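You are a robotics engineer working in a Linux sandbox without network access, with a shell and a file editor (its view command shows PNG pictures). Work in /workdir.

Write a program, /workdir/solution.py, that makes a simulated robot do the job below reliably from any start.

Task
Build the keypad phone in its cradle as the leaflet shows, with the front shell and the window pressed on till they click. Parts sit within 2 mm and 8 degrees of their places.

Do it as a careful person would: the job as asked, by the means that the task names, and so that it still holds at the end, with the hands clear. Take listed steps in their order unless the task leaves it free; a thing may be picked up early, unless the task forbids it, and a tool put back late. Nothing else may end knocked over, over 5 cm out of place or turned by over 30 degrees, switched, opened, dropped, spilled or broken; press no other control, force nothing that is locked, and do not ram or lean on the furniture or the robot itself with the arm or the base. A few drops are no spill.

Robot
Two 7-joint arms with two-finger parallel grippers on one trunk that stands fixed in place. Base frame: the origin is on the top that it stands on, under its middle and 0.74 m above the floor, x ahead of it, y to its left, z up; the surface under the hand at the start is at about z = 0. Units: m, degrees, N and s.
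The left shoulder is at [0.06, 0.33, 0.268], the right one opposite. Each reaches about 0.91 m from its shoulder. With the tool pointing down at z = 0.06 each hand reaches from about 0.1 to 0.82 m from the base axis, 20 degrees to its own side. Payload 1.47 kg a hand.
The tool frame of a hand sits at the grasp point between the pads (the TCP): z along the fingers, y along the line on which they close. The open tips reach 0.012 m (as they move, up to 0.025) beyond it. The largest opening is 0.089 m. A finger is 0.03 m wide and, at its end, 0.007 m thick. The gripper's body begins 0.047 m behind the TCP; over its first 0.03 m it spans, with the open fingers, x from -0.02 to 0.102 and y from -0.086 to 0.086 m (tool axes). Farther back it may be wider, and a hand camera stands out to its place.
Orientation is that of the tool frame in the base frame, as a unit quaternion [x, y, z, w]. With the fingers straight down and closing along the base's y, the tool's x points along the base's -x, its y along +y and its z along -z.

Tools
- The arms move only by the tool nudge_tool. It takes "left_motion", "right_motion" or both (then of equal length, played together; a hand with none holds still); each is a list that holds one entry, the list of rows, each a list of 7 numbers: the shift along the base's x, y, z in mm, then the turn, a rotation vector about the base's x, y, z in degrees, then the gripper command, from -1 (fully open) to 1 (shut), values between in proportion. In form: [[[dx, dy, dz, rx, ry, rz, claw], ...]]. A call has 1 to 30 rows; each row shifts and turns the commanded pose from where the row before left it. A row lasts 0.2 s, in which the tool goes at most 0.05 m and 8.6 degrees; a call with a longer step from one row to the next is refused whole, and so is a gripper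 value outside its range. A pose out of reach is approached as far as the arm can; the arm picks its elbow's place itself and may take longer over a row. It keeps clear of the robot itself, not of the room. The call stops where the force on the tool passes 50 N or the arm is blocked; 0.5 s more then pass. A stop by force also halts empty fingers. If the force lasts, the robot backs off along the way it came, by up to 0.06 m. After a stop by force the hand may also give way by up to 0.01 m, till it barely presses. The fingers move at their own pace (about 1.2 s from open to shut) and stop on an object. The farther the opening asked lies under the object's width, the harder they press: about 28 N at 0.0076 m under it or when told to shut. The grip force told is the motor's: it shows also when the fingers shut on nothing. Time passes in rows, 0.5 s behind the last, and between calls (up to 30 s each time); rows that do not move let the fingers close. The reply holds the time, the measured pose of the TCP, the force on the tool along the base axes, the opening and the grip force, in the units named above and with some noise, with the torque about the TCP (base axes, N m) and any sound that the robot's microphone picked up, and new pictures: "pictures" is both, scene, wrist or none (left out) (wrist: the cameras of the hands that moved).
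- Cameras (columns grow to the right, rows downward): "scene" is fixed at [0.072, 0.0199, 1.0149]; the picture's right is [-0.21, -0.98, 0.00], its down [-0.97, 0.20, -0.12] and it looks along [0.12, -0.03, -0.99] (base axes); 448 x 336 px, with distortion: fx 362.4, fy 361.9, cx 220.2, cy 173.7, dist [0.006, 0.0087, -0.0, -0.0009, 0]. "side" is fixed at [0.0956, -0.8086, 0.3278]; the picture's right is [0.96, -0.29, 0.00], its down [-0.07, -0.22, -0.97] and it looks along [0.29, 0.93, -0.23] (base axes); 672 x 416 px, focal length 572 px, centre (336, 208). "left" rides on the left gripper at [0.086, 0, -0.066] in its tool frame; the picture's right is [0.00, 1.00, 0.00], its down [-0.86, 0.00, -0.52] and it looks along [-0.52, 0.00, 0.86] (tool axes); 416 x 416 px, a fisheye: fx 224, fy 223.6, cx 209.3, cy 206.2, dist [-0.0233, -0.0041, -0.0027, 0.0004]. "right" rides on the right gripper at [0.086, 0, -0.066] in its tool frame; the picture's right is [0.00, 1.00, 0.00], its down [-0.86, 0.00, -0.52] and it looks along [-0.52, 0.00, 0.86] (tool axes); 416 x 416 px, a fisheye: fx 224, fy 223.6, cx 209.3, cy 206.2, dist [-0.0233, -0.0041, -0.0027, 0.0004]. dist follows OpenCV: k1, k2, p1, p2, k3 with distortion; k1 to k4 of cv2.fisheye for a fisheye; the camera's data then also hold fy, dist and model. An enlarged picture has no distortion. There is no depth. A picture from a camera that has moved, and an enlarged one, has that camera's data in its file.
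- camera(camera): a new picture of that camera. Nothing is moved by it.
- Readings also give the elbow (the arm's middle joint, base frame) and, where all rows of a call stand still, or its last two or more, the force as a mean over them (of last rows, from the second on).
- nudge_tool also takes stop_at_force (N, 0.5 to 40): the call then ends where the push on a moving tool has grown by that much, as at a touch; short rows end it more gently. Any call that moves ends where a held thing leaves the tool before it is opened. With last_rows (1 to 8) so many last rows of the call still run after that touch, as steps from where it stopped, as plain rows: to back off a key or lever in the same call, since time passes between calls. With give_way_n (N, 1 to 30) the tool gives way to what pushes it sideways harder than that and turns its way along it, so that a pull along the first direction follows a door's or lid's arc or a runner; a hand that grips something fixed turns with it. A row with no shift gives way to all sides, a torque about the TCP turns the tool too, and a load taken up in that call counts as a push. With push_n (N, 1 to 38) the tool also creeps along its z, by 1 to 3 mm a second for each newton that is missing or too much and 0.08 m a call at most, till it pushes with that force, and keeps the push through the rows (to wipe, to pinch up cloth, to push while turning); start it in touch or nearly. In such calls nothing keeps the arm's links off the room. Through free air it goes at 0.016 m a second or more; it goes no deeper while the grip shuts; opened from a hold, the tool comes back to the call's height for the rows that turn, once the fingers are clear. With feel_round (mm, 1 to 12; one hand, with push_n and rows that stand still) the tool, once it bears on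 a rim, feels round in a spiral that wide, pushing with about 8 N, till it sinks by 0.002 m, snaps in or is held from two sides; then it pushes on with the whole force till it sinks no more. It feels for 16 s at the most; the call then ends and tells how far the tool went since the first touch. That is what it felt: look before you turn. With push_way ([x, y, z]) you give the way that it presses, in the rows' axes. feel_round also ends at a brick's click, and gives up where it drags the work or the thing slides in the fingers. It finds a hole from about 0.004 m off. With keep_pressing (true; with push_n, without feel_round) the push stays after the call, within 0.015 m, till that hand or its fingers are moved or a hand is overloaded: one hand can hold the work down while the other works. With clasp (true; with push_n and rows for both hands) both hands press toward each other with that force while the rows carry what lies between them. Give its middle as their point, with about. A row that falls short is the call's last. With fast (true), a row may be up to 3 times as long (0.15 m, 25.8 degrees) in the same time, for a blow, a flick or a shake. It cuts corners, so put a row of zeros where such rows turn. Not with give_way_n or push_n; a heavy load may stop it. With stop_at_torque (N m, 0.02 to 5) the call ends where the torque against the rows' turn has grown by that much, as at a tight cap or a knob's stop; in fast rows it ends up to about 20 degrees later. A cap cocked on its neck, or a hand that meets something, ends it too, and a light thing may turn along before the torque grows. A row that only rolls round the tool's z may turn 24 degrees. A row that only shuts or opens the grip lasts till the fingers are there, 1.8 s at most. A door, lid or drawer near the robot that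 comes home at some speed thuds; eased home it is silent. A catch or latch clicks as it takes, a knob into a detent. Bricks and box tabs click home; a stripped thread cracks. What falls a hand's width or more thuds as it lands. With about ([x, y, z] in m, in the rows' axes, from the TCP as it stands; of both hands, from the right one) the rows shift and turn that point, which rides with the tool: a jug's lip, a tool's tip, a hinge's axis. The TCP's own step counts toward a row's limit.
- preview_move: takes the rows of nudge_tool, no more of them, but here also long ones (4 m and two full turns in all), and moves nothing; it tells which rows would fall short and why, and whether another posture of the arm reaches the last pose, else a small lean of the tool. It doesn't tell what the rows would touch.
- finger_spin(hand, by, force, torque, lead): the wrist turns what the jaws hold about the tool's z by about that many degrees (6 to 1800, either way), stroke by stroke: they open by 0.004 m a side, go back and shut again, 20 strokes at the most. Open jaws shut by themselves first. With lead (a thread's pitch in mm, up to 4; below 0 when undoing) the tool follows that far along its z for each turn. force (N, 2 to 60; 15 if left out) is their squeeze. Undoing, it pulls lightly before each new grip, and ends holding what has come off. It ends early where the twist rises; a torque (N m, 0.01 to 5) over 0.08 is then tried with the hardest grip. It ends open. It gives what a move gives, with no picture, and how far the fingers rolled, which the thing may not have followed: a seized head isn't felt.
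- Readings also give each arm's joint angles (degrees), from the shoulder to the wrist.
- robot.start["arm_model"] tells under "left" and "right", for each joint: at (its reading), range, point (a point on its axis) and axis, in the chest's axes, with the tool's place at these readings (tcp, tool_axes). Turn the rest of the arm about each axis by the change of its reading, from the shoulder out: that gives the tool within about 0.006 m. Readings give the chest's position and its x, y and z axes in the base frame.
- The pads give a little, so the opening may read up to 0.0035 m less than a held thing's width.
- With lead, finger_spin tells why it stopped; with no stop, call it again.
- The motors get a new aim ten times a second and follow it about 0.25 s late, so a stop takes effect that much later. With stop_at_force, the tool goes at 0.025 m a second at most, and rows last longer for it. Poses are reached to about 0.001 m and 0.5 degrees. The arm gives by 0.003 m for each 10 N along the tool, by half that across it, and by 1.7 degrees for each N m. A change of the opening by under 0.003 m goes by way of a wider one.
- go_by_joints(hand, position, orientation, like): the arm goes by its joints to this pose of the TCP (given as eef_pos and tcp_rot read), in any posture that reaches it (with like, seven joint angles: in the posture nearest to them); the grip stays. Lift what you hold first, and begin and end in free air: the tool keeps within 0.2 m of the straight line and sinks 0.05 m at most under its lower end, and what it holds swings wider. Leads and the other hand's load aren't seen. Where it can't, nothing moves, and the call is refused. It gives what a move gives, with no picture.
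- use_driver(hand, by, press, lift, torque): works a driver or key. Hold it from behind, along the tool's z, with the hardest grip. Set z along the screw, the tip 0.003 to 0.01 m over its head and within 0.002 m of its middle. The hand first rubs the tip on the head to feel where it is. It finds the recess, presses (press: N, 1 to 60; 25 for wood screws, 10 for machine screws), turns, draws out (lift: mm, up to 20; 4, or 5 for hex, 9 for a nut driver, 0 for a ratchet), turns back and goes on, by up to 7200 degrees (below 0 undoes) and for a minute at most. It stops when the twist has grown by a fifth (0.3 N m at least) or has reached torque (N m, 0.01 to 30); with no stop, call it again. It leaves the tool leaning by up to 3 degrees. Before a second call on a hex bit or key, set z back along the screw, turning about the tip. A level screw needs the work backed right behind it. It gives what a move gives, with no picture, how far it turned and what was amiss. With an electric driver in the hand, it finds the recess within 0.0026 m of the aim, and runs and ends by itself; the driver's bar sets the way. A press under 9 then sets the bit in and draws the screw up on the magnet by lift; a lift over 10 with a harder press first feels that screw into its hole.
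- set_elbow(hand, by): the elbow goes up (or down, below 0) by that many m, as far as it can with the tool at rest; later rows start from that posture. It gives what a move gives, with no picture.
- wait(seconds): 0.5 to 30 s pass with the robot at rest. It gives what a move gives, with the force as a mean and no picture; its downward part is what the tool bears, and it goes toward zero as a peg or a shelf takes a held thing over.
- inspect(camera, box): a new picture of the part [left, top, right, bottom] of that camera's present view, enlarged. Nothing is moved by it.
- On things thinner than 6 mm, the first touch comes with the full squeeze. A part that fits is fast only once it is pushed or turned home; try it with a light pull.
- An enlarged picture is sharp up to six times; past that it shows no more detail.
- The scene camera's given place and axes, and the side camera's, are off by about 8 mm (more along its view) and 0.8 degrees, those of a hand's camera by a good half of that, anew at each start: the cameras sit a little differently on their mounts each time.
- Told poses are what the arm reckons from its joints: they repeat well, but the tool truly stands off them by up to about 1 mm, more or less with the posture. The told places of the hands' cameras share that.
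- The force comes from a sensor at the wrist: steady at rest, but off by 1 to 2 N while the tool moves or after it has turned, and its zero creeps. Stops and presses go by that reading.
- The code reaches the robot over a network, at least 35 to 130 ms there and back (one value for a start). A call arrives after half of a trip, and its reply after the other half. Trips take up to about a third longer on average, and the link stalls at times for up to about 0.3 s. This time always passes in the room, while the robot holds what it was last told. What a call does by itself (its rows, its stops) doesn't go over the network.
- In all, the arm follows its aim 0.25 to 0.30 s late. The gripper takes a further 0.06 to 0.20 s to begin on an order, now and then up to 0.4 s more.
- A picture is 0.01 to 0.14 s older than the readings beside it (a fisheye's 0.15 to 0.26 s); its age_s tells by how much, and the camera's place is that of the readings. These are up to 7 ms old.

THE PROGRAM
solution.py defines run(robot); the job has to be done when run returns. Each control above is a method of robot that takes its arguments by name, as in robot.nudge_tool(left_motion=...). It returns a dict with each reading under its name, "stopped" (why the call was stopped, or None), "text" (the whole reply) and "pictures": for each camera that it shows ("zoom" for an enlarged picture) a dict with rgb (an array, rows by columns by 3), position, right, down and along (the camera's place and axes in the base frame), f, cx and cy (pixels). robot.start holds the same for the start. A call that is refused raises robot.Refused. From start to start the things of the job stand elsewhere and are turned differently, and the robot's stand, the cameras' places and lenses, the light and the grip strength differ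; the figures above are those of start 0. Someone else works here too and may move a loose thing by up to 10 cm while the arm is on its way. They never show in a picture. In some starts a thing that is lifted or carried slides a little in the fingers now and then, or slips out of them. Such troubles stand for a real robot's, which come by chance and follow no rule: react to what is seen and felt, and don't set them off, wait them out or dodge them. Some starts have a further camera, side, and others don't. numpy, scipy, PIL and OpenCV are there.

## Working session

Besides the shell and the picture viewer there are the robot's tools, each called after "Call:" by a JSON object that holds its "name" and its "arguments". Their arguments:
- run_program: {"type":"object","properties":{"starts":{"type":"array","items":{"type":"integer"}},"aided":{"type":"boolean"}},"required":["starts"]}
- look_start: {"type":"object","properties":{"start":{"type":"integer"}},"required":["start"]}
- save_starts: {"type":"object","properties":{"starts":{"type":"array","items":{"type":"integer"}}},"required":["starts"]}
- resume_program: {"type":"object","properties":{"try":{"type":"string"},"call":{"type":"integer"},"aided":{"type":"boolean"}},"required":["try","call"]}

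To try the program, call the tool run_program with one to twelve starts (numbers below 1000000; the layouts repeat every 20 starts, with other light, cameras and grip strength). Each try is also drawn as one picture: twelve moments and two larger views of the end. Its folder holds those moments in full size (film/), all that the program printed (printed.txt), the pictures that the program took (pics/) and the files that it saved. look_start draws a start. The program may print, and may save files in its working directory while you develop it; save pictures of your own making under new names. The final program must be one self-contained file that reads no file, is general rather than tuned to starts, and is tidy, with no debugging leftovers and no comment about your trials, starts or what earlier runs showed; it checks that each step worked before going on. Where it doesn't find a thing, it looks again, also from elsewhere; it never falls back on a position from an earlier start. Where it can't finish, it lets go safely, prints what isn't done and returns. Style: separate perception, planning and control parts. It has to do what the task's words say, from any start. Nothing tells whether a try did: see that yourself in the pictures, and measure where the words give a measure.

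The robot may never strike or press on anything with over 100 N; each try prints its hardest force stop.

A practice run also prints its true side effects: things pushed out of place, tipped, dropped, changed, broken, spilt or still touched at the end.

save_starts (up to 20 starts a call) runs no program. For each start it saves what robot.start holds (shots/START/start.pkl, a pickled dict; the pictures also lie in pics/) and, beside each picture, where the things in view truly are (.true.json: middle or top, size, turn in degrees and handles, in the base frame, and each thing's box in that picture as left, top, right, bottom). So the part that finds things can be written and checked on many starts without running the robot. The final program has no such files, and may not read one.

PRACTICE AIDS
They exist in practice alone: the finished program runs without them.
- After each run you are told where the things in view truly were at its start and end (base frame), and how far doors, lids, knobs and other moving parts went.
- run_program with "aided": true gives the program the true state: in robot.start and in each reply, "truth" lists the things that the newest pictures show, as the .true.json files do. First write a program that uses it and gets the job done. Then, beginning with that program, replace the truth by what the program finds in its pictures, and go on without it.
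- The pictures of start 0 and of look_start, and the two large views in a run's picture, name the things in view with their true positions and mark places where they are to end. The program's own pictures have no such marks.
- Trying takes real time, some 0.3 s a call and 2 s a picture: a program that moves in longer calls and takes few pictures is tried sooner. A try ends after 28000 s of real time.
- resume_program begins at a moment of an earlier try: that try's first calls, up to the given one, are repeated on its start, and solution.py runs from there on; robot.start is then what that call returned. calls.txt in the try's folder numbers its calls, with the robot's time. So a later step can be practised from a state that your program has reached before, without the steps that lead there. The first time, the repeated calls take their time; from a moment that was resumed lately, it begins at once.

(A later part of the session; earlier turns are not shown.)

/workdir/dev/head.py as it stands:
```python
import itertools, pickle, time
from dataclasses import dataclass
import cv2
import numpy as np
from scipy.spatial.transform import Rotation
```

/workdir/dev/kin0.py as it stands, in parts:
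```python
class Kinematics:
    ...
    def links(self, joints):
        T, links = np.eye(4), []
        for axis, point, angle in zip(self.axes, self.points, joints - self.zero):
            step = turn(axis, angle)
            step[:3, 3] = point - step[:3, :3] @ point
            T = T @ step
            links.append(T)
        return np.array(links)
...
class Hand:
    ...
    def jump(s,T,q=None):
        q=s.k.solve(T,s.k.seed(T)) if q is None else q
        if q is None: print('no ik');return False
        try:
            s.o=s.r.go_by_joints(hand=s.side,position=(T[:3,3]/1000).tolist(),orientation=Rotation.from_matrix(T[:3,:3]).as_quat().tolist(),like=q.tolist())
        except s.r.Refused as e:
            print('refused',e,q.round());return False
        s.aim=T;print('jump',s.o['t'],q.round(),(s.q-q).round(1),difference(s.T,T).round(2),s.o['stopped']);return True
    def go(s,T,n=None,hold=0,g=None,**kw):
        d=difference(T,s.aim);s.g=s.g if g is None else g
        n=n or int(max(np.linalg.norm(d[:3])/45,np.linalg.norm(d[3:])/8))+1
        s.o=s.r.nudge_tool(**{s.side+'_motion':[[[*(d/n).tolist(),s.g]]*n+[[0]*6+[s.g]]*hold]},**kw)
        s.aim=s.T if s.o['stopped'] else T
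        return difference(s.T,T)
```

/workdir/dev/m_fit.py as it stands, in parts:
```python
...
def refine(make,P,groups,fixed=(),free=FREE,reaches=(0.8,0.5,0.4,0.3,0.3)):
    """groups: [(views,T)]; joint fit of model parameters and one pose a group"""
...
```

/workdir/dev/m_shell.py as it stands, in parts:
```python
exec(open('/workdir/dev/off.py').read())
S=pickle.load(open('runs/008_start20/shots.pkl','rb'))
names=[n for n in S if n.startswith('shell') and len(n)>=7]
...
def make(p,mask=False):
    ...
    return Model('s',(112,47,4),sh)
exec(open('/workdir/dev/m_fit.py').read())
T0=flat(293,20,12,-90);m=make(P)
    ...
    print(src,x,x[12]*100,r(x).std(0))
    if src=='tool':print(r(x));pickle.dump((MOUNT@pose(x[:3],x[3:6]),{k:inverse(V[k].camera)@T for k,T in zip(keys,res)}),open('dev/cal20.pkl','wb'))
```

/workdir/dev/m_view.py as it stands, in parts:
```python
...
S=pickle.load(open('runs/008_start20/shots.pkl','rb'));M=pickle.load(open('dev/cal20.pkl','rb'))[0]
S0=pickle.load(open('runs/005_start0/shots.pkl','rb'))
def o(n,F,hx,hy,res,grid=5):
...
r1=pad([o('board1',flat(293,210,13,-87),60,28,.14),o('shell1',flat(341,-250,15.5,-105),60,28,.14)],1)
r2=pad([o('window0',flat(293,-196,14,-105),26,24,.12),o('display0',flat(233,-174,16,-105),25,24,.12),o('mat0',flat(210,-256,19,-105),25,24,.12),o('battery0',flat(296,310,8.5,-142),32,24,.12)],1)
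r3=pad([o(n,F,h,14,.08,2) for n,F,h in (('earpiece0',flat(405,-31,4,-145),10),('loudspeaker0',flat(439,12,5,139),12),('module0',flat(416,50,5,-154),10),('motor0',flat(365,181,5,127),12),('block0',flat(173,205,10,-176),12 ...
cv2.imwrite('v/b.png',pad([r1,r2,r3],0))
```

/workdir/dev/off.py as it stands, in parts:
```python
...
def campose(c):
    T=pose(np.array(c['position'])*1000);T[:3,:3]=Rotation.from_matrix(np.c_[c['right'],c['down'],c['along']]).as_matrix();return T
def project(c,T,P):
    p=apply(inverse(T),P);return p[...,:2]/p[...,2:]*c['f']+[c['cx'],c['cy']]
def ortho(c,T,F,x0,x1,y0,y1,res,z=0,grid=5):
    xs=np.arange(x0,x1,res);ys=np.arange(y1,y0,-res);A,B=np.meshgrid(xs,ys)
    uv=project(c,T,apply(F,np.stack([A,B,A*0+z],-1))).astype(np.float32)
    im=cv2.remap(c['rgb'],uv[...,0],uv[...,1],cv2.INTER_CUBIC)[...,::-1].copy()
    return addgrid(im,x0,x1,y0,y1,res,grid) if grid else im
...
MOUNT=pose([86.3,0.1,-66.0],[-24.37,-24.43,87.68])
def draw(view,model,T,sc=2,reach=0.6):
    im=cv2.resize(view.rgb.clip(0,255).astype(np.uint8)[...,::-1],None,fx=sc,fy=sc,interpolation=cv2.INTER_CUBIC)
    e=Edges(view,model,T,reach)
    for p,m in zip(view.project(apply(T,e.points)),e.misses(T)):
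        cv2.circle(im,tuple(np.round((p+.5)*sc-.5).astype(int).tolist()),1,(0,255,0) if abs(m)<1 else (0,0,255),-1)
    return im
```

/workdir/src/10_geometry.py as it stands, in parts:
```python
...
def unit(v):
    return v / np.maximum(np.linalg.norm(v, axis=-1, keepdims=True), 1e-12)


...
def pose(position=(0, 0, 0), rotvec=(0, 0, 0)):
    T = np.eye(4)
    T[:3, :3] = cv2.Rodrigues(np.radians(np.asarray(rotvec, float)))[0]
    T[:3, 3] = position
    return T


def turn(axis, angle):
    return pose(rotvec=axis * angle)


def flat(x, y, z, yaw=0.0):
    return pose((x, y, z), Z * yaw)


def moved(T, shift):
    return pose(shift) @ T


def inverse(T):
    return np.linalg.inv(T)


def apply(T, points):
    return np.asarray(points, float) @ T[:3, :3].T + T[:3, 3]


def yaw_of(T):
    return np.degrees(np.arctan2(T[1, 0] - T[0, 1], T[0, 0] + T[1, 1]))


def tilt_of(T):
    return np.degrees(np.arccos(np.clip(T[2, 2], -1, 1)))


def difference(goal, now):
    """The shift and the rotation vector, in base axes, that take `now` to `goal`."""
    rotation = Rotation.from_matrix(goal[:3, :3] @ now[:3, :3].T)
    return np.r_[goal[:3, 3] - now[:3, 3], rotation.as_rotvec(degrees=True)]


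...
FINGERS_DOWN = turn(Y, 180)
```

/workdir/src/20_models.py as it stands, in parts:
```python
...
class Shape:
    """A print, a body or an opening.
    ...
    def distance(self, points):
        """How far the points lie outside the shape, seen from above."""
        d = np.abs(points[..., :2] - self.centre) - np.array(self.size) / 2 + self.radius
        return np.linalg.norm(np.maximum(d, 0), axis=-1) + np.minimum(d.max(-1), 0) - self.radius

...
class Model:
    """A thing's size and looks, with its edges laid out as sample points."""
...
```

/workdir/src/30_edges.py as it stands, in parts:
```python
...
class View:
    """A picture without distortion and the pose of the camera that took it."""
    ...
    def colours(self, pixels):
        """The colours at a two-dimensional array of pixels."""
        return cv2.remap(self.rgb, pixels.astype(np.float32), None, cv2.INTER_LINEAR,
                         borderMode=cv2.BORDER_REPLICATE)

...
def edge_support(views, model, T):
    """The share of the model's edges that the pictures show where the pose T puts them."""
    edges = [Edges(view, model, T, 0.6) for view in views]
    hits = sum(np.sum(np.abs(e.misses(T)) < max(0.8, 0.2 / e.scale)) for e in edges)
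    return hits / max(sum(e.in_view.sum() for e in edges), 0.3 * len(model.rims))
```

View /workdir/v/b.png

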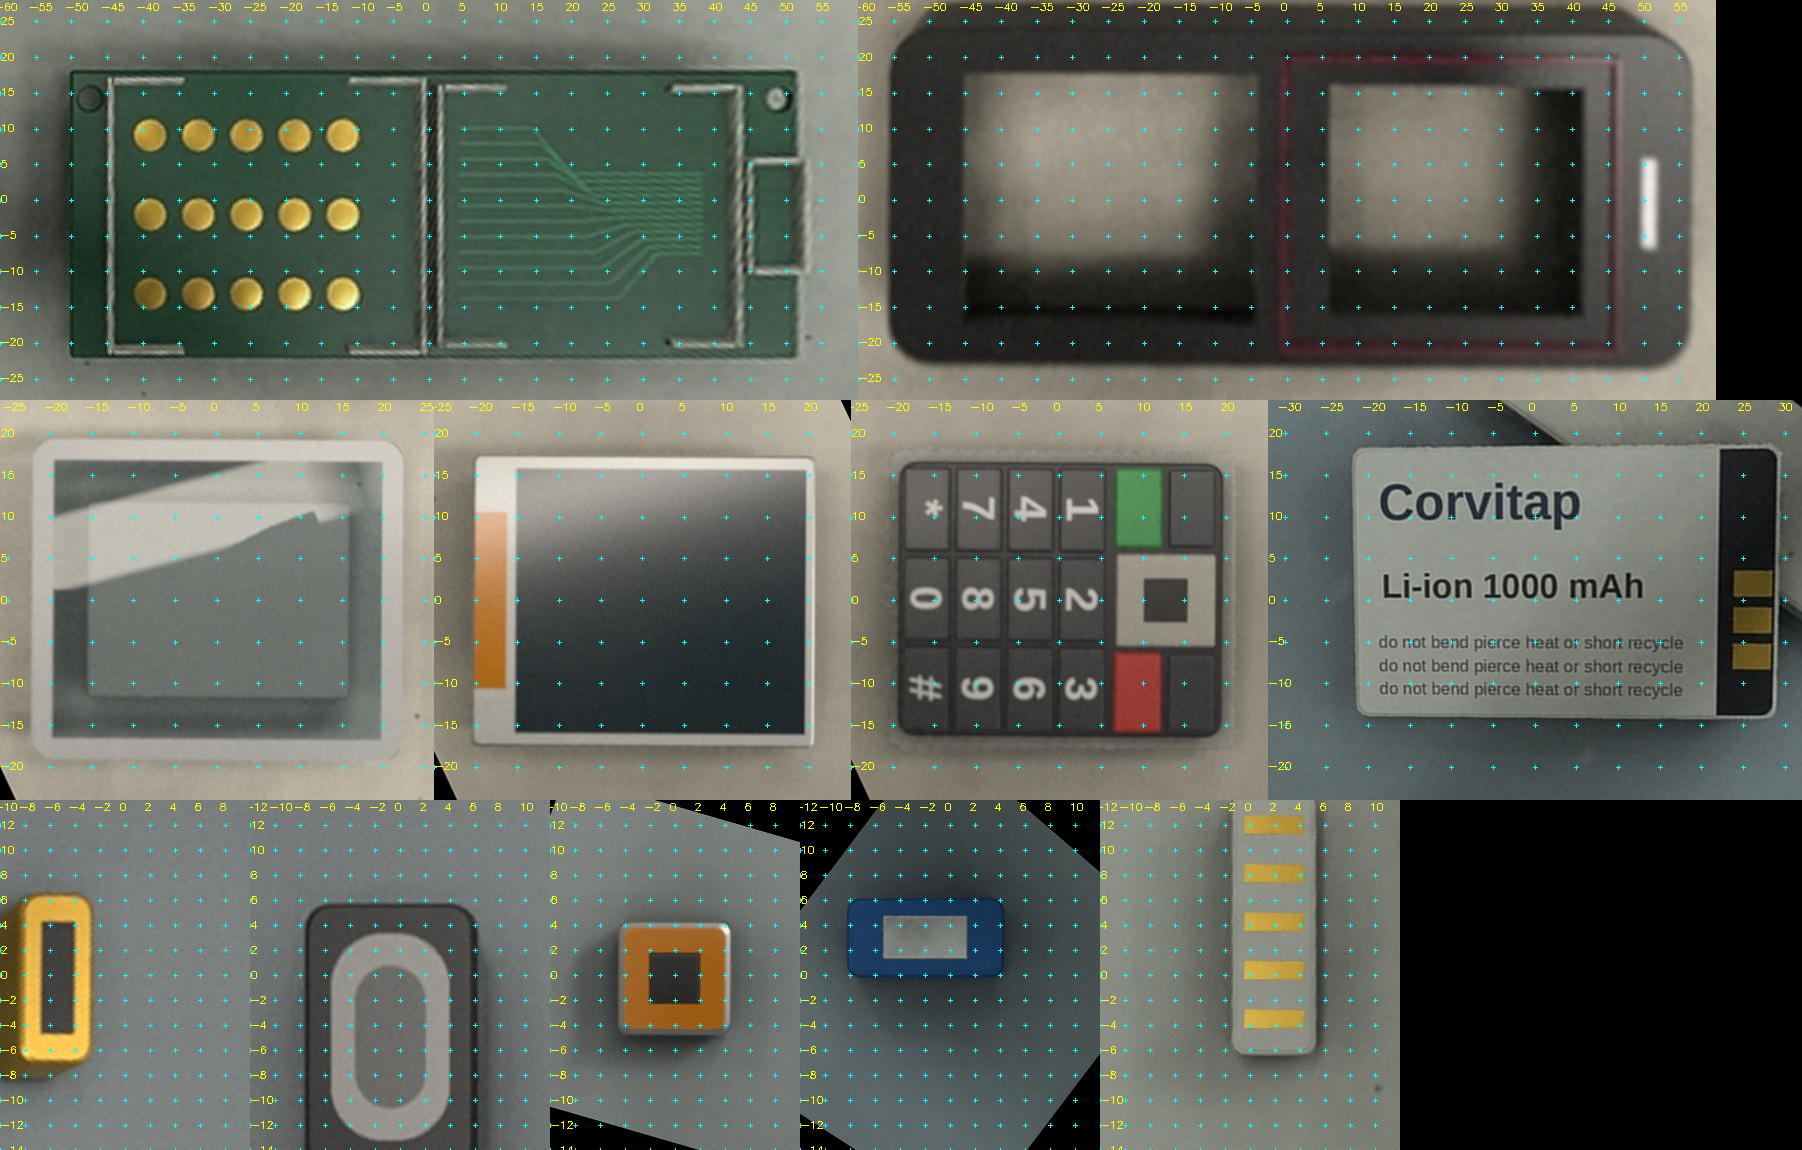

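```bash
cd /workdir; cat > dev/m_parts.py <<'E'
exec(open('/workdir/dev/off.py').read());exec(open('/workdir/dev/m_fit.py').read())
S=pickle.load(open('runs/008_start20/shots.pkl','rb'));M=pickle.load(open('dev/cal20.pkl','rb'))[0]
S0=pickle.load(open('runs/005_start0/shots.pkl','rb'))
def G(p): return type('o',(),p)
def view(n,ML=MOUNT): c=S[n];return View(c,c['T']@(M if c['side']=='right' else ML))
def init(v,m,T0,rng=(-4,-2,0,2,4),sp=(20,20,5,.5,.5,3)):
    return max((fit([v],m,T0@flat(a,b,0),sp,1.5) for a in rng for b in rng),key=lambda T:edge_support([v],m,T))
ims=[]
def cols(v,m,T):
    out=[]
    for i,s in enumerate(m.shapes):
        p=(np.random.rand(3000,2)-.5)*s.size+s.centre;k=s.distance(p)<-0.3
        for t in m.shapes[i+1:]: k&=t.distance(p)>0.3
        if k.sum()>5: out.append(tuple(np.median(v.colours(v.project(apply(T,np.c_[p[k],np.full(k.sum(),s.profile[0][1])]))[None])[0],0).astype(int).tolist()))
    print('   colours',out[:9])
def do(name,make,P,groups,fixed=(),free=FREE):
    print(name);P,Ts=refine(make,P,groups,fixed,free);m=make(P)
    for (vs,_),T in zip(groups,Ts): print('  ',T[:3,3],round(yaw_of(T),2),round(tilt_of(T),2))
    for v in groups[0][0][:2]:cols(v,m,Ts[0])
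    ims.append(draw(groups[-1][0][-1],m,Ts[-1],1));return m,Ts
def board(p):
    g=G(p);sh=[Shape((0,0),(g.L,g.W),0,at(g.t,0),cue=DARK)]
    for i in range(5):
        for j in(-1,0,1): sh.append(Shape((g.dx+i*g.sx,j*g.sy),(2*g.r,2*g.r),g.r,at(g.dz),cue=X))
    for c,s,k in((g.kx,(43,37),13),(g.px,(41,35),13),(g.ex,(6,14),-1)):
        sh.append(Shape((c,0),np.add(s,g.e),0,at(g.rz,g.t),cue=X,keep=lambda x,y,c=c,k=k:abs(x-c)>k))
    for a in(-1,1): sh.append(Shape((a*g.hx,g.hy),(2*g.hr,2*g.hr),g.hr,at(g.t),cue=-GREEN))
    return Model('b',(106,42,1),sh)
P=dict(L=106,W=42,t=1,dx=-41.4,sx=7,sy=11.5,r=2.3,dz=1.1,kx=-24,px=22.7,ex=49.7,e=2.6,rz=2.4,hx=50.3,hy=16.85,hr=1.7)
gs=[]
for i in range(3):
    vs=[view(n+str(i)) for n in('board','boardA','boardB')];gs.append((vs,init(vs[0],board(P),flat(293,210,12,-87))))
m,Ts=do('board',board,P,gs,('L',))
def r(x): return np.r_[np.concatenate([difference(S['board%d'%i]['T']@MOUNT@pose(x[:3],x[3:6])@inverse(gs[i][0][0].camera)@Ts[i],flat(293+x[6],210+x[7],12,-87+x[8])) for i in range(3)]),x[6:]*.2]
x=least_squares(r,np.zeros(9)).x;print(x,r(x).std());ML=MOUNT@pose(x[:3],x[3:6])
def front(p):
    g=G(p)
    return Model('f',(112,47,10),[Shape((0,0),(g.L,g.W),g.R,at(g.t,0),cue=DARK),Shape((g.kx,0),(g.kl,g.kw),0,at(g.t,g.u),cue=LIGHT,opening=True),Shape((g.dx,0),(g.dl,g.dw),0,at(g.t,g.u),cue=LIGHT,opening=True),
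      Shape((g.wx,0),np.add((44,38),g.e),0,at(g.rz,g.t),cue=RED),Shape((g.wx,0),np.add((44,38),g.i),0,[(g.e/2-g.i/2-.2,g.rz),(0,g.t)],cue=-RED,opening=True),Shape((g.sx,0),(g.sl,g.sw),0,at(g.t),cue=LIGHT)])
P=dict(L=112,W=47,R=6.2,t=10,u=8.8,kx=-24.3,kl=41,kw=35,dx=24,dl=35.5,dw=32,wx=23,e=3.3,i=1,rz=11,sx=50.7,sl=2,sw=12)
vs=[view('shell%d'%i) for i in(1,2)];gs=[(vs,fit(vs,front(P),flat(341,-250,5,-105)))]
for i in range(3):
    c=S0['front_shell%d'%i];v=View(c,campose(c));gs.append(([v],init(v,front(P),flat(341,-250,5,-105))))
do('front',front,P,gs,('L',))
def simple(name,make,P,ns,T0,fixed,free=(20,20,20,0,0,20),extra=()):
    vs=[view(n,ML) for n in ns];gs=[(vs,fit(vs,make(P),T0,free))]
    for n in extra:
        c=S0[n];v=View(c,campose(c));gs.append(([v],init(v,make(P),T0)))
    return do(name,make,P,gs,fixed,free)
def win(p):
    g=G(p);return Model('w',(44,38,2),[Shape((0,0),(g.L,g.W),g.R,at(g.t),cue=ANY),Shape((0,0),(g.l,g.w),0,at(g.t),cue=DARK)])
simple('window',win,dict(L=44,W=38,R=2.5,t=2,l=39.2,w=33.2),['window0','window1','window2'],flat(293,-196,12,-105),('t',))
def disp(p):
    g=G(p);return Model('d',(41,35,4),[Shape((0,0),(g.L,g.W),0,at(g.t),cue=LIGHT),Shape((g.x,0),(g.l,g.w),0,at(g.t),cue=DARK),Shape((g.ox,0),(g.ol,g.ow),0,at(g.t),cue=-Z)])
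simple('display',disp,dict(L=41,W=35,t=4,x=2,l=34.5,w=31.6,ox=-18.4,ol=3.8,ow=21),['display0','display1','display2'],flat(233,-174,12,-105),('t',))
def mat(p):
    g=G(p);return Model('k',(43,37,7),[Shape((0,0),(g.L,g.W),g.R,at(g.t,g.f),cue=DARK),Shape((g.nx,0),(g.nl,g.nw),0,at(g.t),cue=LIGHT),Shape((g.nx,0),(g.s,g.s),0,at(g.t),cue=DARK),Shape((g.gx,g.gy),(g.gl,g.gw),0,at(g.t),cue=Y),Shape((g.gx,-g.gy),(g.gl,g.gw),0,at(g.t),cue=X)])
simple('mat',mat,dict(L=39,W=33,R=2.5,t=7,f=2,nx=12.7,nl=12,nw=11,s=5.2,gx=9.4,gy=11,gl=5.4,gw=9.4),['mat0'],flat(210,-256,12,-105),('t','L'),extra=['key_mat0','key_mat1','key_mat2'])
def bat(p):
    g=G(p);return Model('b',(53,34,5),[Shape((0,0),(g.L,g.W),g.R,at(g.t),cue=LIGHT),Shape((g.x,0),(g.l,g.w),0,at(g.t),cue=DARK)]+[Shape((g.cx,g.cy-i*g.s),(g.cl,g.cw),0,at(g.t),cue=X) for i in range(3)])
simple('battery',bat,dict(L=53,W=34,R=1.5,t=5,x=22.5,l=7,w=33,cx=23,cy=0,s=4.5,cl=5,cw=3.2),['battery0','battery1','battery2'],flat(296,310,3.5,-142),('t',),FREE)
def two(size,c0,c1):
    def mk(p):
        g=G(p);return Model('e',size,[Shape((0,0),(g.L,g.W),g.R,at(g.t,g.b),cue=c0),Shape((0,0),(g.l,g.w),0,at(g.t),cue=c1)])
    return mk
simple('earpiece',two((6,14,4),YELLOW,-X),dict(L=6,W=14,R=1.8,t=4,b=0,l=2.6,w=9),['earpiece0'],flat(405,-31,0,-145),('t','b'),SLIDING)
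simple('motor',two((13,6.5,5),-X,X),dict(L=13,W=6.5,R=1.5,t=5,b=0,l=7,w=3.5),['motor0','motor1','motor2'],flat(365,181,0,127),('t',))
def camm(p):
    g=G(p);return Model('e',(9,9,5),[Shape((0,0),(g.L,g.L),0.6,at(g.t),cue=YELLOW),Shape((0,0),(g.l,g.l),0,at(g.t2),cue=-X)])
simple('camera',camm,dict(L=8.2,t=5,l=4,t2=5.1),['module0','module1','module2'],flat(416,50,0,-154),('t',))
def spk(p):
    g=G(p);return Model('e',(14,22,5),[Shape((0,0),(g.L,g.W),g.R,at(g.t,g.b),cue=DARK),Shape((0,0),(g.l,g.w),g.r,at(g.t2),cue=LIGHT),Shape((0,0),(g.l2,g.w2),g.r2,at(g.t2),cue=DARK)])
simple('speaker',spk,dict(L=14,W=22,R=2,t=5,t2=5,b=0,l=10,w=17,r=4.5,l2=6,w2=12,r2=2.8),['loudspeaker0','loudspeaker1','loudspeaker2'],flat(439,12,0,139),('t',))
def ant(p):
    g=G(p);return Model('e',(7,22,5),[Shape((0,0),(g.L,g.W),1.2,at(g.t),cue=LIGHT)]+[Shape((0,i*g.s),(g.l,g.w),0,at(g.t),cue=-Z) for i in range(-2,3)])
simple('antenna',ant,dict(L=7,W=22,t=5,s=4,l=5,w=1.5),['block0'],flat(173,205,5,-176),('t',),SLIDING)
ims.append(ims[0]*0);cv2.imwrite('v/a.png',np.vstack([np.hstack(ims[i*4:i*4+4]) for i in range(3)]))
E
time python3 dev/m_parts.py
```

```text
board
L=106.00, W=41.89, t=0.86, dx=-41.61, sx=7.01, sy=11.52, r=2.29, dz=1.10, kx=-25.06, px=21.55, ex=48.67, e=2.70, rz=2.50, hx=50.21, hy=16.83, hr=1.61 | med px 0.19 support [0.95, 0.88, 0.83]
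   [290.88 205.95   7.58] -87.0 0.26
   [290.59 206.11   7.25] -87.07 0.34
   [288.54 211.51   7.15] -87.09 0.42
   colours [(47, 69, 54), (60, 78, 57), (47, 73, 57), (56, 75, 61), (59, 63, 58), (86, 97, 86)]
   colours [(49, 72, 57), (91, 93, 85), (47, 76, 58), (56, 80, 64), (149, 152, 140), (113, 115, 106)]
[ 1.79 -2.   -6.29 -0.34 -0.13  0.31 -0.25  0.06 -0.38] 0.04429913254794497
front
L=112.00, W=46.80, R=6.32, t=10.64, u=9.28, kx=-24.98, kl=40.90, kw=34.79, dx=23.32, dl=35.68, dw=32.03, wx=22.09, e=3.14, i=0.51, rz=12.03, sx=49.90, sl=1.92, sw=12.33 | med px 0.21 support [0.76, 0.84, 0.83, 0.87]
   [ 341.43 -250.57    5.68] -105.39 0.16
   [ 339.66 -245.57    5.48] -105.55 0.86
   [ 340.15 -245.51    3.88] -105.49 0.63
   [ 335.15 -249.48    4.23] -105.51 0.76
   colours [(48, 46, 44), (109, 104, 92), (68, 43, 46), (62, 57, 53), (217, 213, 211)]
   colours [(61, 58, 55), (121, 116, 103), (86, 59, 60), (74, 69, 65), (186, 181, 168)]
window
L=44.20, W=38.15, R=2.96, t=2.00, l=39.17, w=33.17 | med px 0.34 support [0.89]
   [ 293.1  -196.     12.88] -105.38 0.0
   colours [(183, 179, 171), (109, 114, 109)]
   colours [(156, 154, 147), (96, 100, 96)]
display
L=40.59, W=34.84, t=4.00, x=1.97, l=34.50, w=31.53, ox=-18.26, ol=3.59, ow=20.99 | med px 0.43 support [0.73]
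   [ 232.59 -174.1    12.7 ] -105.4 0.0
   colours [(182, 177, 166), (56, 61, 61), (183, 123, 63)]
   colours [(181, 178, 168), (36, 44, 47), (187, 112, 11)]
mat
L=39.00, W=32.98, R=2.10, t=7.00, f=2.16, nx=12.70, nl=11.84, nw=11.01, s=5.25, gx=9.38, gy=11.13, gl=5.54, gw=9.40 | med px 0.17 support [1.0, 0.99, 0.99, 0.97]
   [ 210.1  -256.08   11.91] -105.42 0.0
   [ 208.82 -250.86   10.34] -105.53 0.28
   [ 209.25 -251.92    9.08] -105.37 1.9
   [ 209.9  -251.06    9.02] -105.21 1.22
   colours [(68, 66, 64), (150, 144, 132), (62, 60, 57), (84, 142, 87), (151, 59, 51)]
battery
L=52.78, W=33.80, R=1.63, t=5.00, x=22.42, l=6.82, w=32.70, cx=23.21, cy=-0.06, s=4.50, cl=4.47, cw=3.18 | med px 0.33 support [0.97]
   [296.22 309.58   3.39] -142.28 7.04
   colours [(135, 139, 130), (23, 25, 25), (87, 71, 26), (92, 75, 28), (105, 85, 32)]
   colours [(153, 158, 150), (47, 49, 49), (233, 201, 91), (229, 195, 85), (220, 185, 79)]
earpiece
L=5.99, W=14.05, R=1.55, t=4.00, b=0.00, l=2.70, w=9.18 | med px 0.08 support [1.0]
   [404.97 -31.17   0.  ] -145.49 0.0
   colours [(181, 138, 51), (53, 51, 48)]
motor
L=12.99, W=6.38, R=-0.11, t=5.00, b=-0.23, l=6.94, w=3.54 | med px 0.39 support [0.84]
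   [365.57 181.45   0.02] 126.76 0.0
   colours [(25, 55, 90), (118, 122, 116)]
   colours [(42, 77, 120), (219, 227, 222)]
camera
L=7.99, t=5.00, l=4.06, t2=5.03 | med px 0.89 support [0.73]
   [416.01  50.17   1.09] -154.26 0.0
   colours [(158, 96, 32), (46, 44, 42)]
   colours [(118, 71, 23), (31, 30, 28)]
speaker
L=14.11, W=22.04, R=2.21, t=5.00, t2=5.49, b=0.27, l=9.63, w=16.80, r=4.31, l2=5.74, w2=11.60, r2=2.95 | med px 0.44 support [0.97]
   [438.76  11.85   0.57] 139.12 0.0
   colours [(54, 52, 50), (151, 147, 138), (100, 98, 94)]
   colours [(33, 32, 31), (105, 103, 96), (66, 65, 62)]
antenna
L=6.90, W=21.91, t=5.00, s=4.01, l=4.97, w=1.61 | med px 0.15 support [1.0]
   [173.21 204.47   5.  ] -176.29 0.0
   colours [(141, 143, 133), (201, 164, 65), (200, 163, 65), (197, 160, 64), (193, 157, 62), (185, 150, 59)]
real	0m7.222s
user	0m8.763s
sys	0m0.238s
```

View /workdir/v/a.png

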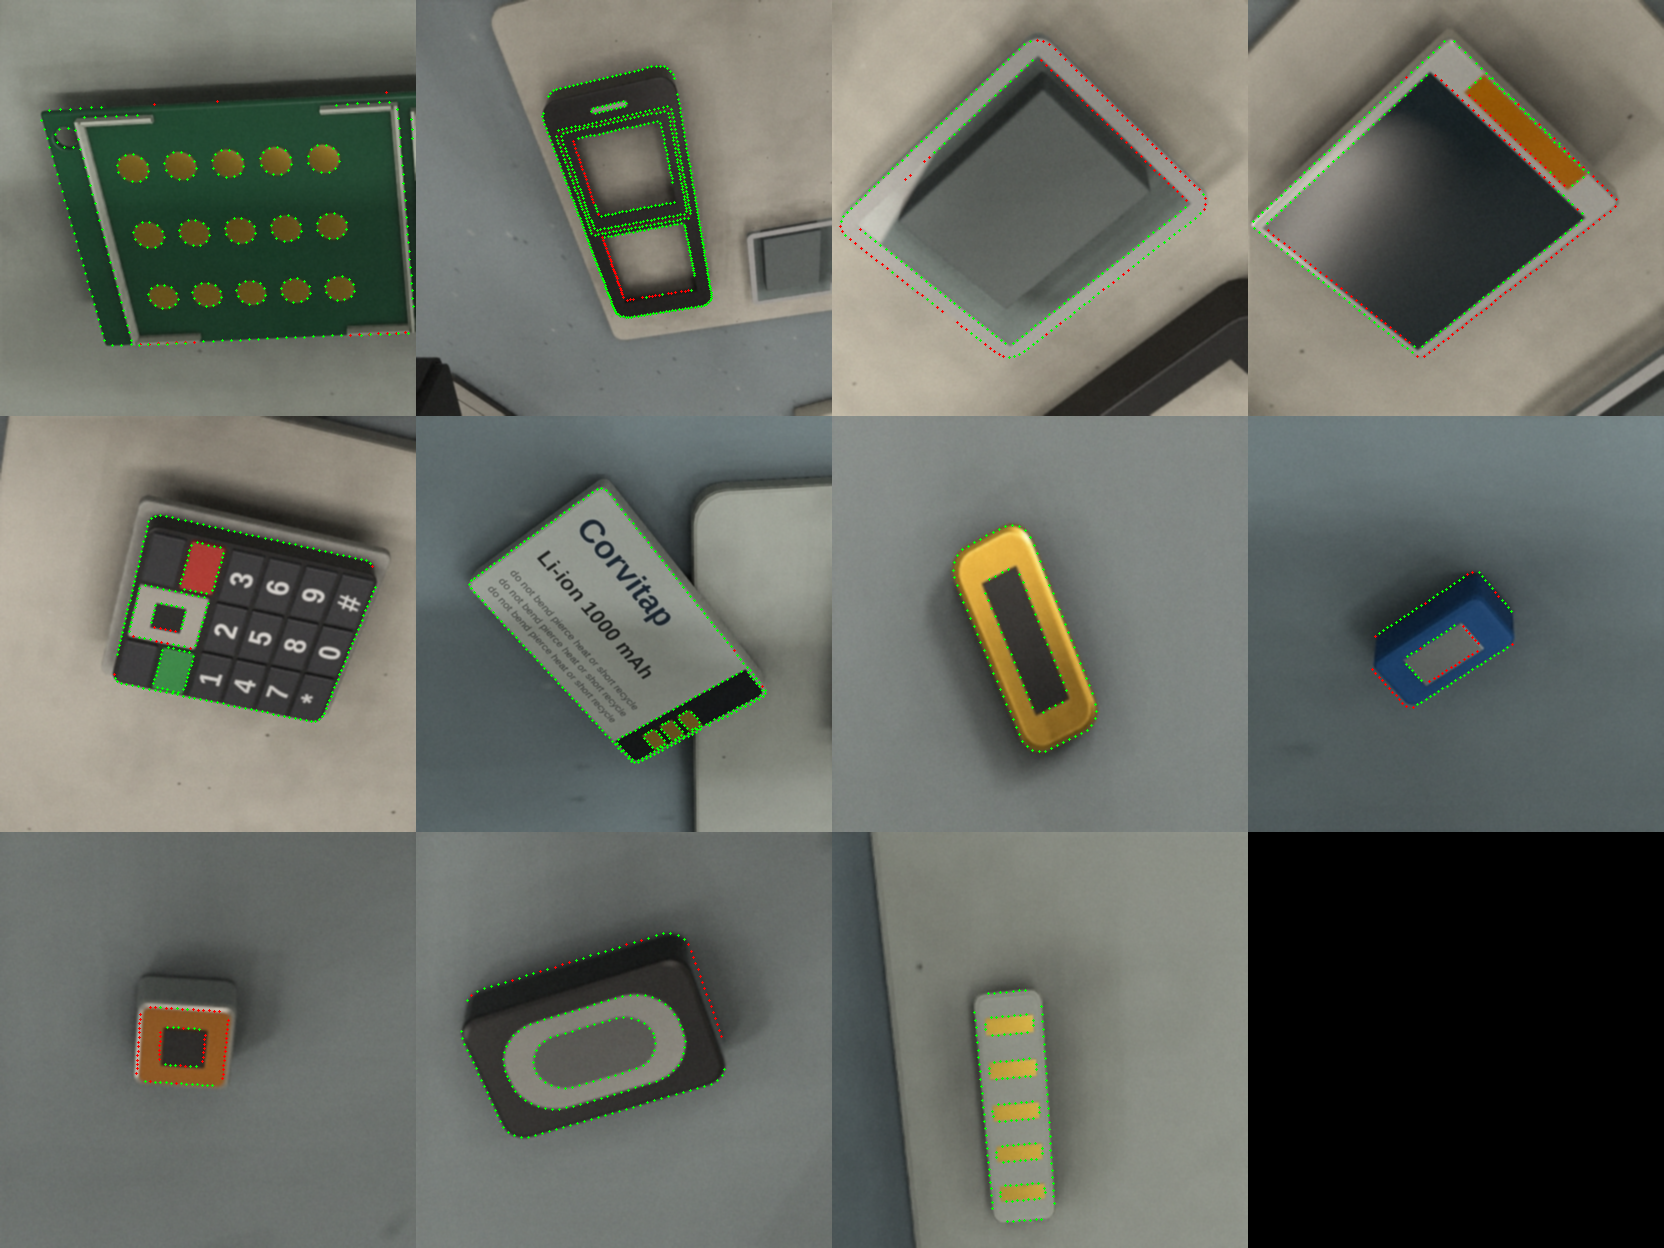

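```bash
cd /workdir
cat > src/25_catalogue.py <<'E'


CREAM, MAROON, CHARCOAL, GOLD = (165, 160, 147), (100, 45, 56), (48, 46, 45), (180, 138, 48)
GREY_ON_MAROON = unit(np.array([-0.3, 1, 0.3]))

CRADLE_SIZE = (156, 72, 12)
FLOOR, RIBS, RIM, POSTS, PINS = 1.5, 3.5, 4.0, 7.4, 12.0      # heights in the back shell
POST_PLACES = [(x, y) for x in (-50.3, 50.3) for y in (-16.85, 16.85)]
SHELL_POCKETS = [((44, -7.5), (13, 6.4)), ((44, 7.5), (9, 9)), ((24, 0), (14, 22)),
                 ((-49.5, 0), (7, 22)), ((-15, 0), (53, 34))]
BOARD_POCKETS = [((48.7, 0), (6, 14)), ((21.55, 0), (41, 35)), ((-25, 0), (43, 37))]


def ribs(pockets, wider, profile, cue):
    """The ribs round pockets; those of the long pockets leave the middle of each side open."""
    return [Shape(centre, np.add(size, wider), 0, profile, cue=cue,
                  keep=(lambda x, y, middle=centre[0]: abs(x - middle) > 14) if size[0] > 30 else None)
            for centre, size in pockets]


BACK_SHELL = Model("back shell", (112, 47, RIM), [
    Shape((0, 0), (150, 66), 2, at(0), CREAM),
    Shape((0, 0), (112.3, 47.15), 6.2, at(RIM), MAROON, RED),
    Shape((0, 0), (109.6, 44.45), 4.9, at(RIM), cue=-X),
    *ribs(SHELL_POCKETS, 3.3, at(RIBS), GREY_ON_MAROON),
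    *[Shape(place, (4.7, 4.7), 2.35, at(POSTS), cue=LIGHT) for place in POST_PLACES]])

MOTOR = Model("vibration motor", (13, 6.4, 5), [
    Shape((0, 0), (13, 6.4), 1.2, at(5, 0), (35, 65, 105), -X),
    Shape((0, 0), (6.95, 3.55), 0, at(5), (140, 140, 132), X)], symmetry=180)

CAMERA = Model("camera module", (9, 9, 5), [
    Shape((0, 0), (9, 9), 1.2, at(5), (120, 118, 112)),
    Shape((0, 0), (8, 8), 0.6, at(5), (160, 96, 32), YELLOW),
    Shape((0, 0), (4.05, 4.05), 0, at(5), CHARCOAL, -X)], symmetry=90)

LOUDSPEAKER = Model("loudspeaker", (14, 22, 5), [
    Shape((0, 0), (14.05, 22.05), 2.2, at(4.7, 0), CHARCOAL, DARK),
    Shape((0, 0), (9.65, 16.8), 4.3, at(5), (145, 141, 133), LIGHT),
    Shape((0, 0), (5.75, 11.6), 2.8, at(5), (97, 95, 91), DARK)], symmetry=180)

ANTENNA = Model("antenna block", (7, 22, 5), [
    Shape((0, 0), (6.9, 21.9), 1.2, at(5), (165, 160, 147), LIGHT),
    *[Shape((0, 4 * k), (5, 1.6), 0, at(5), GOLD, -Z) for k in range(-2, 3)]], symmetry=180)

BATTERY = Model("battery", (53, 34, 5), [
    Shape((0, 0), (52.8, 33.8), 1.6, at(5), (160, 157, 147), LIGHT),
    Shape((-11, 10.5), (24, 4.5), 0, at(5), (100, 104, 108)),
    Shape((-7.5, 0), (31, 3), 0, at(5), (110, 108, 102)),
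    Shape((22.4, 0), (6.8, 32.7), 0, at(5), (35, 35, 35), DARK),
    *[Shape((23.2, -4.5 * k), (4.5, 3.2), 0, at(5), (150, 118, 45), X) for k in range(3)]])

MAIN_BOARD = Model("main board", (106, 42, 1), [
    Shape((0, 0), (106, 41.9), 0, at(1, 0), (48, 80, 56), DARK),
    *[Shape((-41.6 + 7 * i, 11.5 * j), (4.6, 4.6), 2.3, at(1.1), GOLD, X) for i in range(5) for j in (-1, 0, 1)],
    *ribs(BOARD_POCKETS, 2.7, at(2.5, 1), X),
    *[Shape((x, 16.85), (3.2, 3.2), 1.6, at(1), cue=-GREEN) for x in (-50.25, 50.25)]])

EARPIECE = Model("earpiece", (6, 14, 4), [
    Shape((0, 0), (6, 14.05), 1.55, at(4, 0), (160, 118, 38), YELLOW),
    Shape((0, 0), (2.7, 9.15), 0, at(4), CHARCOAL, -X)], symmetry=180)

DISPLAY = Model("display", (41, 35, 4), [
    Shape((0, 0), (40.7, 34.85), 0, at(4), (180, 176, 166), LIGHT),
    Shape((2, 0), (34.55, 31.55), 0, at(4), (40, 47, 50), DARK),
    Shape((-18.3, 0), (3.6, 21), 0, at(4), (185, 115, 30), -Z)])

KEY_MAT = Model("key mat", (39, 33, 7), [
    Shape((0, 0), (43, 37), 3, at(2), (135, 131, 122)),
    Shape((0, 0), (39, 33), 2.1, at(7, 2.15), (70, 68, 66), DARK),
    Shape((12.7, 0), (11.85, 11), 0, at(7), (150, 144, 132), LIGHT),
    Shape((12.7, 0), (5.25, 5.25), 0, at(7), (62, 60, 57), DARK),
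    Shape((9.4, 11.15), (5.55, 9.4), 0, at(7), (80, 142, 84), Y),
    Shape((9.4, -11.15), (5.55, 9.4), 0, at(7), (155, 58, 50), X)])

FRONT_SHELL = Model("front shell", (112, 47, 10.2), [
    Shape((0, 0), (112, 46.85), 6.3, at(10.2, 0), (52, 49, 47), DARK),
    Shape((-25, 0), (40.9, 34.8), 0, at(10.2, 8.9), (115, 111, 100), LIGHT, opening=True),
    Shape((23.3, 0), (35.7, 32), 0, at(10.2, 8.9), (110, 106, 96), LIGHT, opening=True),
    Shape((22.1, 0), (47.15, 41.15), 0, at(11.5, 10.2), cue=RED),
    Shape((49.9, 0), (1.9, 12.3), 0, at(10.2), (160, 157, 150), LIGHT)])

WINDOW = Model("display window", (44, 38, 2), [
    Shape((0, 0), (44.1, 38.1), 3, at(2), (170, 167, 160), ANY),
    Shape((0, 0), (39.15, 33.15), 0, at(2), (98, 104, 99), DARK)], symmetry=180)
E
cat dev/head.py src/10_geometry.py dev/kin0.py > solution.py; cat >> solution.py <<'E'
def run(robot):
    H={s:Hand(robot,s) for s in('left','right')}
    for s,h in H.items():
        h.go(moved(h.T,[0,0,120]),g=0.55)
    def park(s):
        k=1 if s=='left' else -1
        H[s].jump(flat(260,330*k,520,-90*k)@FINGERS_DOWN)
    park('left');park('right')
    for s,pts in (('left',[(227,373),(187,480),(190,337),(144,179),(61,129),(99,22),(112,98)]),('right',[(99,22),(102,-197),(94,-139),(190,337),(136,240),(61,129)])):
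        h=H[s];k=1 if s=='left' else -1
        h.jump(flat(300,150*k,150,180)@FINGERS_DOWN)
        for p in pts:
            out=[]
            for yaw in range(0,360,45):
                d=difference(flat(*p,27,yaw)@FINGERS_DOWN,h.T)
                t=robot.preview_move(**{s+'_motion':[[[*d.tolist(),0.55]]]})['text']
                out.append('%d:%s'%(yaw,'OK' if 'every row' in t else t.split(';')[-1]))
            print(s,p,out)
        park(s)
E
python3 - <<'E'
exec(open('dev/off.py').read());exec(open('dev/kin0.py').read())
ims=[]
for s in (13,3,15):
    d=pickle.load(open(f'shots/{s}/start.pkl','rb'));c=d['pictures']['scene']
    ims.append(ortho(c,campose(c),turn(X,90),-150,150,-20,380,0.7,0,50))
d=pickle.load(open(f'shots/1/start.pkl','rb'));c=d['pictures']['scene'];ims.append(ortho(c,campose(c),np.eye(4),-150,150,-200,200,0.7,110,50))
cv2.imwrite('v/a.png',np.hstack(ims))
s,L=pickle.load(open('runs/006_start20/shots.pkl','rb'));st=L[0][2]
k=Kinematics(st['arm_model']['left'],np.array(st['chest position'])*1000)
for t,side,o in L:
    if t=='l':
        Ls=k.links(np.array(o['left_joint angles']));print((Ls[-1]@k.tool)[:3,3]-np.array(o['left_eef_pos'])*1000)
Ls=k.links(np.array([87.3,-50,-73.1,150.6,-55.4,61.2,-174.6]))
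print([apply(T,p).round() for T,p in zip(Ls,k.points)],[T[:3,:3]@a for T,a in zip(Ls,k.axes)])
E
```

```text
[-0.48 -0.13  0.05]
[-0.37 -0.54  0.35]
[0.42 0.08 0.3 ]
[-0.09  0.23 -0.2 ]
[-0.12 -0.08 -0.07]
[-0.24  0.2   0.04]
[ 0.22  0.22 -0.07]
[array([ 60., 330., 268.]), array([ 60., 330., 268.]), array([ 49., 554., 457.]), array([100., 547., 468.]), array([337., 314., 353.]), array([337., 314., 353.]), array([382., 249., 259.])] [array([ 0.,  0., -1.]), array([ 1.  ,  0.05, -0.  ]), array([ 0.04, -0.77, -0.64]), array([ 0.26,  0.63, -0.73]), array([-0.5 ,  0.74,  0.45]), array([0.83, 0.56, 0.  ]), array([-0.02,  0.03,  1.  ])]
```

View /workdir/v/a.png

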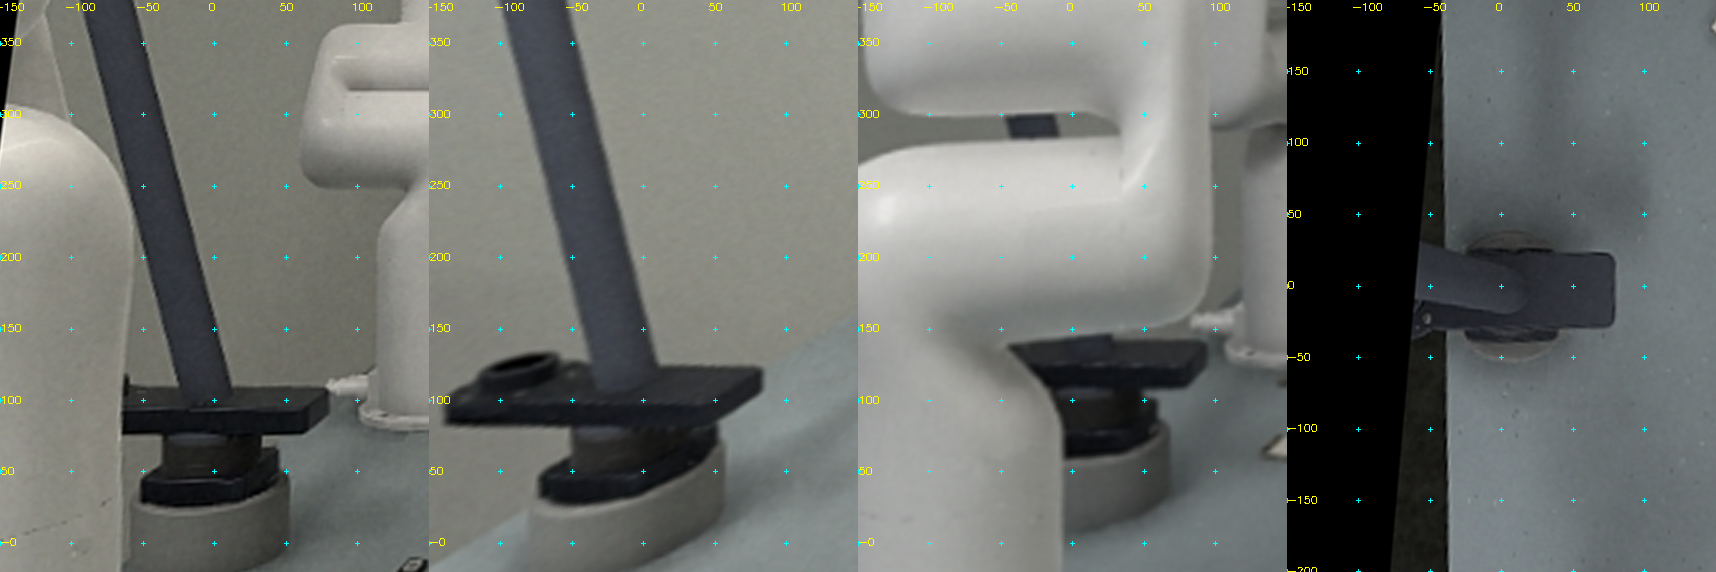

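Call:
{"name": "run_program", "arguments": {"starts": [2]}}

```text
start 2: the program ran to its end; ended at 30 s after 112 calls; force stops 0; side effects: none; picture: runs/009_start2/film.png
truly, at the start (base frame, m): antenna block middle [0.212, 0.087, 0.003], turned 8.0 degrees; loudspeaker middle [0.415, 0.213, 0.003], turned 120.0 degrees; camera module middle [0.311, 0.231, 0.003], turned -140.0 degrees; vibration motor middle [0.348, 0.01, 0.003], turned -134.0 degrees; grey battery middle [0.219, 0.152, 0.003], turned 95.0 degrees; main board middle [0.292, 0.37, 0.013], turned -78.0 degrees; key mat middle [0.258, -0.193, 0.015], turned -65.0 degrees; small display middle [0.222, -0.116, 0.014], turned -65.0 degrees; earpiece middle [0.233, 0.04, 0.002], turned 60.0 degrees; front shell middle [0.355, -0.105, 0.011], turned -65.0 degrees; display window middle [0.282, -0.094, 0.013], turned -65.0 degrees; parts board middle [0.297, -0.131, 0.006], turned -65.0 degrees; leaflet middle [0.559, 0.106, 0.133], turned -85.0 degrees; back shell middle [0.293, 0.12, 0.018], turned -90.0 degrees; parts board middle [0.245, 0.36, 0.006], turned -78.0 degrees; connector bracket middle [0.365, -0.349, 0.007], turned -90.0 degrees
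truly, at the end (base frame, m): antenna block middle [0.212, 0.087, 0.003], turned 8.0 degrees; loudspeaker middle [0.415, 0.213, 0.003], turned 120.0 degrees; vibration motor middle [0.348, 0.01, 0.003], turned -134.0 degrees; grey battery middle [0.219, 0.152, 0.003], turned 95.0 degrees; main board middle [0.292, 0.37, 0.013], turned -78.0 degrees; key mat middle [0.258, -0.193, 0.015], turned -65.0 degrees; small display middle [0.222, -0.116, 0.014], turned -65.0 degrees; earpiece middle [0.233, 0.04, 0.002], turned 60.0 degrees; front shell middle [0.355, -0.105, 0.011], turned -65.0 degrees; display window middle [0.282, -0.094, 0.013], turned -65.0 degrees
.   0.  98.  -0. 119.  90.] [-0.7  0.   0.3 -0.   0.1 -0.1 -0.6] [ 0.2   0.4  -0.1   0.   -0.   -0.16] None
jump 23.9 [ 37. -28.  -0. 157.   0.  51.  37.] [-1.5  0.   1.7  0.   0.6 -0.  -0.5] [-0.1   0.   -0.4  -0.23 -0.23  0.23] None
right (99, 22) ['0: it does with the tool turned by [-11.0, 11.0, 0.0] degrees about the base axes)', '45:OK', '90:OK', '135:OK', '180:OK', '225:OK', '270:OK', '315:OK']
right (102, -197) ['0: another posture of the arm reaches the last pose)', '45: it does with the tool turned by [-11.0, -11.0, 0.0] degrees about the base axes)', '90: it does with the tool turned by [-30.0, 0.0, 0.0] degrees about the base axes)', '135: another posture of the arm reaches the last pose)', '180: another posture of the arm reaches the last pose)', '225: another posture of the arm reaches the last pose)', '270: another posture of the arm reaches the last pose)', '315: another posture of the arm reaches the last pose)']
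right (94, -139) ['0:OK', '45: another posture of the arm reaches the last pose)', '90: another posture of the arm reaches the last pose)', '135:OK', '180:OK', '225:OK', '270:OK', '315:OK']
right (190, 337) ['0: no clear posture reaches the last pose from here)', '45: another posture of the arm reaches the last pose)', '90: it does with the tool turned by [21.0, 21.0, 0.0] degrees about the base axes)', '135:OK', '180:OK', '225:OK', '270: it does with the tool turned by [21.0, 21.0, 0.0] degrees about the base axes)', '315: it does with the tool turned by [11.0, 11.0, 0.0] degrees about the base axes)']
right (136, 240) ['0: it does with the tool turned by [11.0, 11.0, 0.0] degrees about the base axes)', '45: it does with the tool turned by [21.0, 21.0, 0.0] degrees about the base axes)', '90: it does with the tool turned by [0.0, 15.0, 0.0] degrees about the base axes)', '135: it does with the tool turned by [0.0, 15.0, 0.0] degrees about the base axes)', '180: it does with the tool turned by [15.0, 0.0, 0.0] degrees about the base axes)', '225: it does with the tool turned by [21.0, 21.0, 0.0] degrees about the base axes)', '270: it does with the tool turned by [0.0, 15.0, 0.0] degrees about the base axes)', '315: no clear posture reaches the last pose from here)']
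right (61, 129) ['0:OK', '45: another posture of the arm reaches the last pose)', '90:OK', '135:OK', '180:OK', '225:OK', '270:OK', '315:OK']
jump 30.2 [ -0. -38.   0.  98.  -0. 119.  90.] [-0.3 -0.1  0.2  0.1  0.  -0.2 -0.2] [ 0.3   0.   -0.3  -0.08 -0.08  0.  ] None
```

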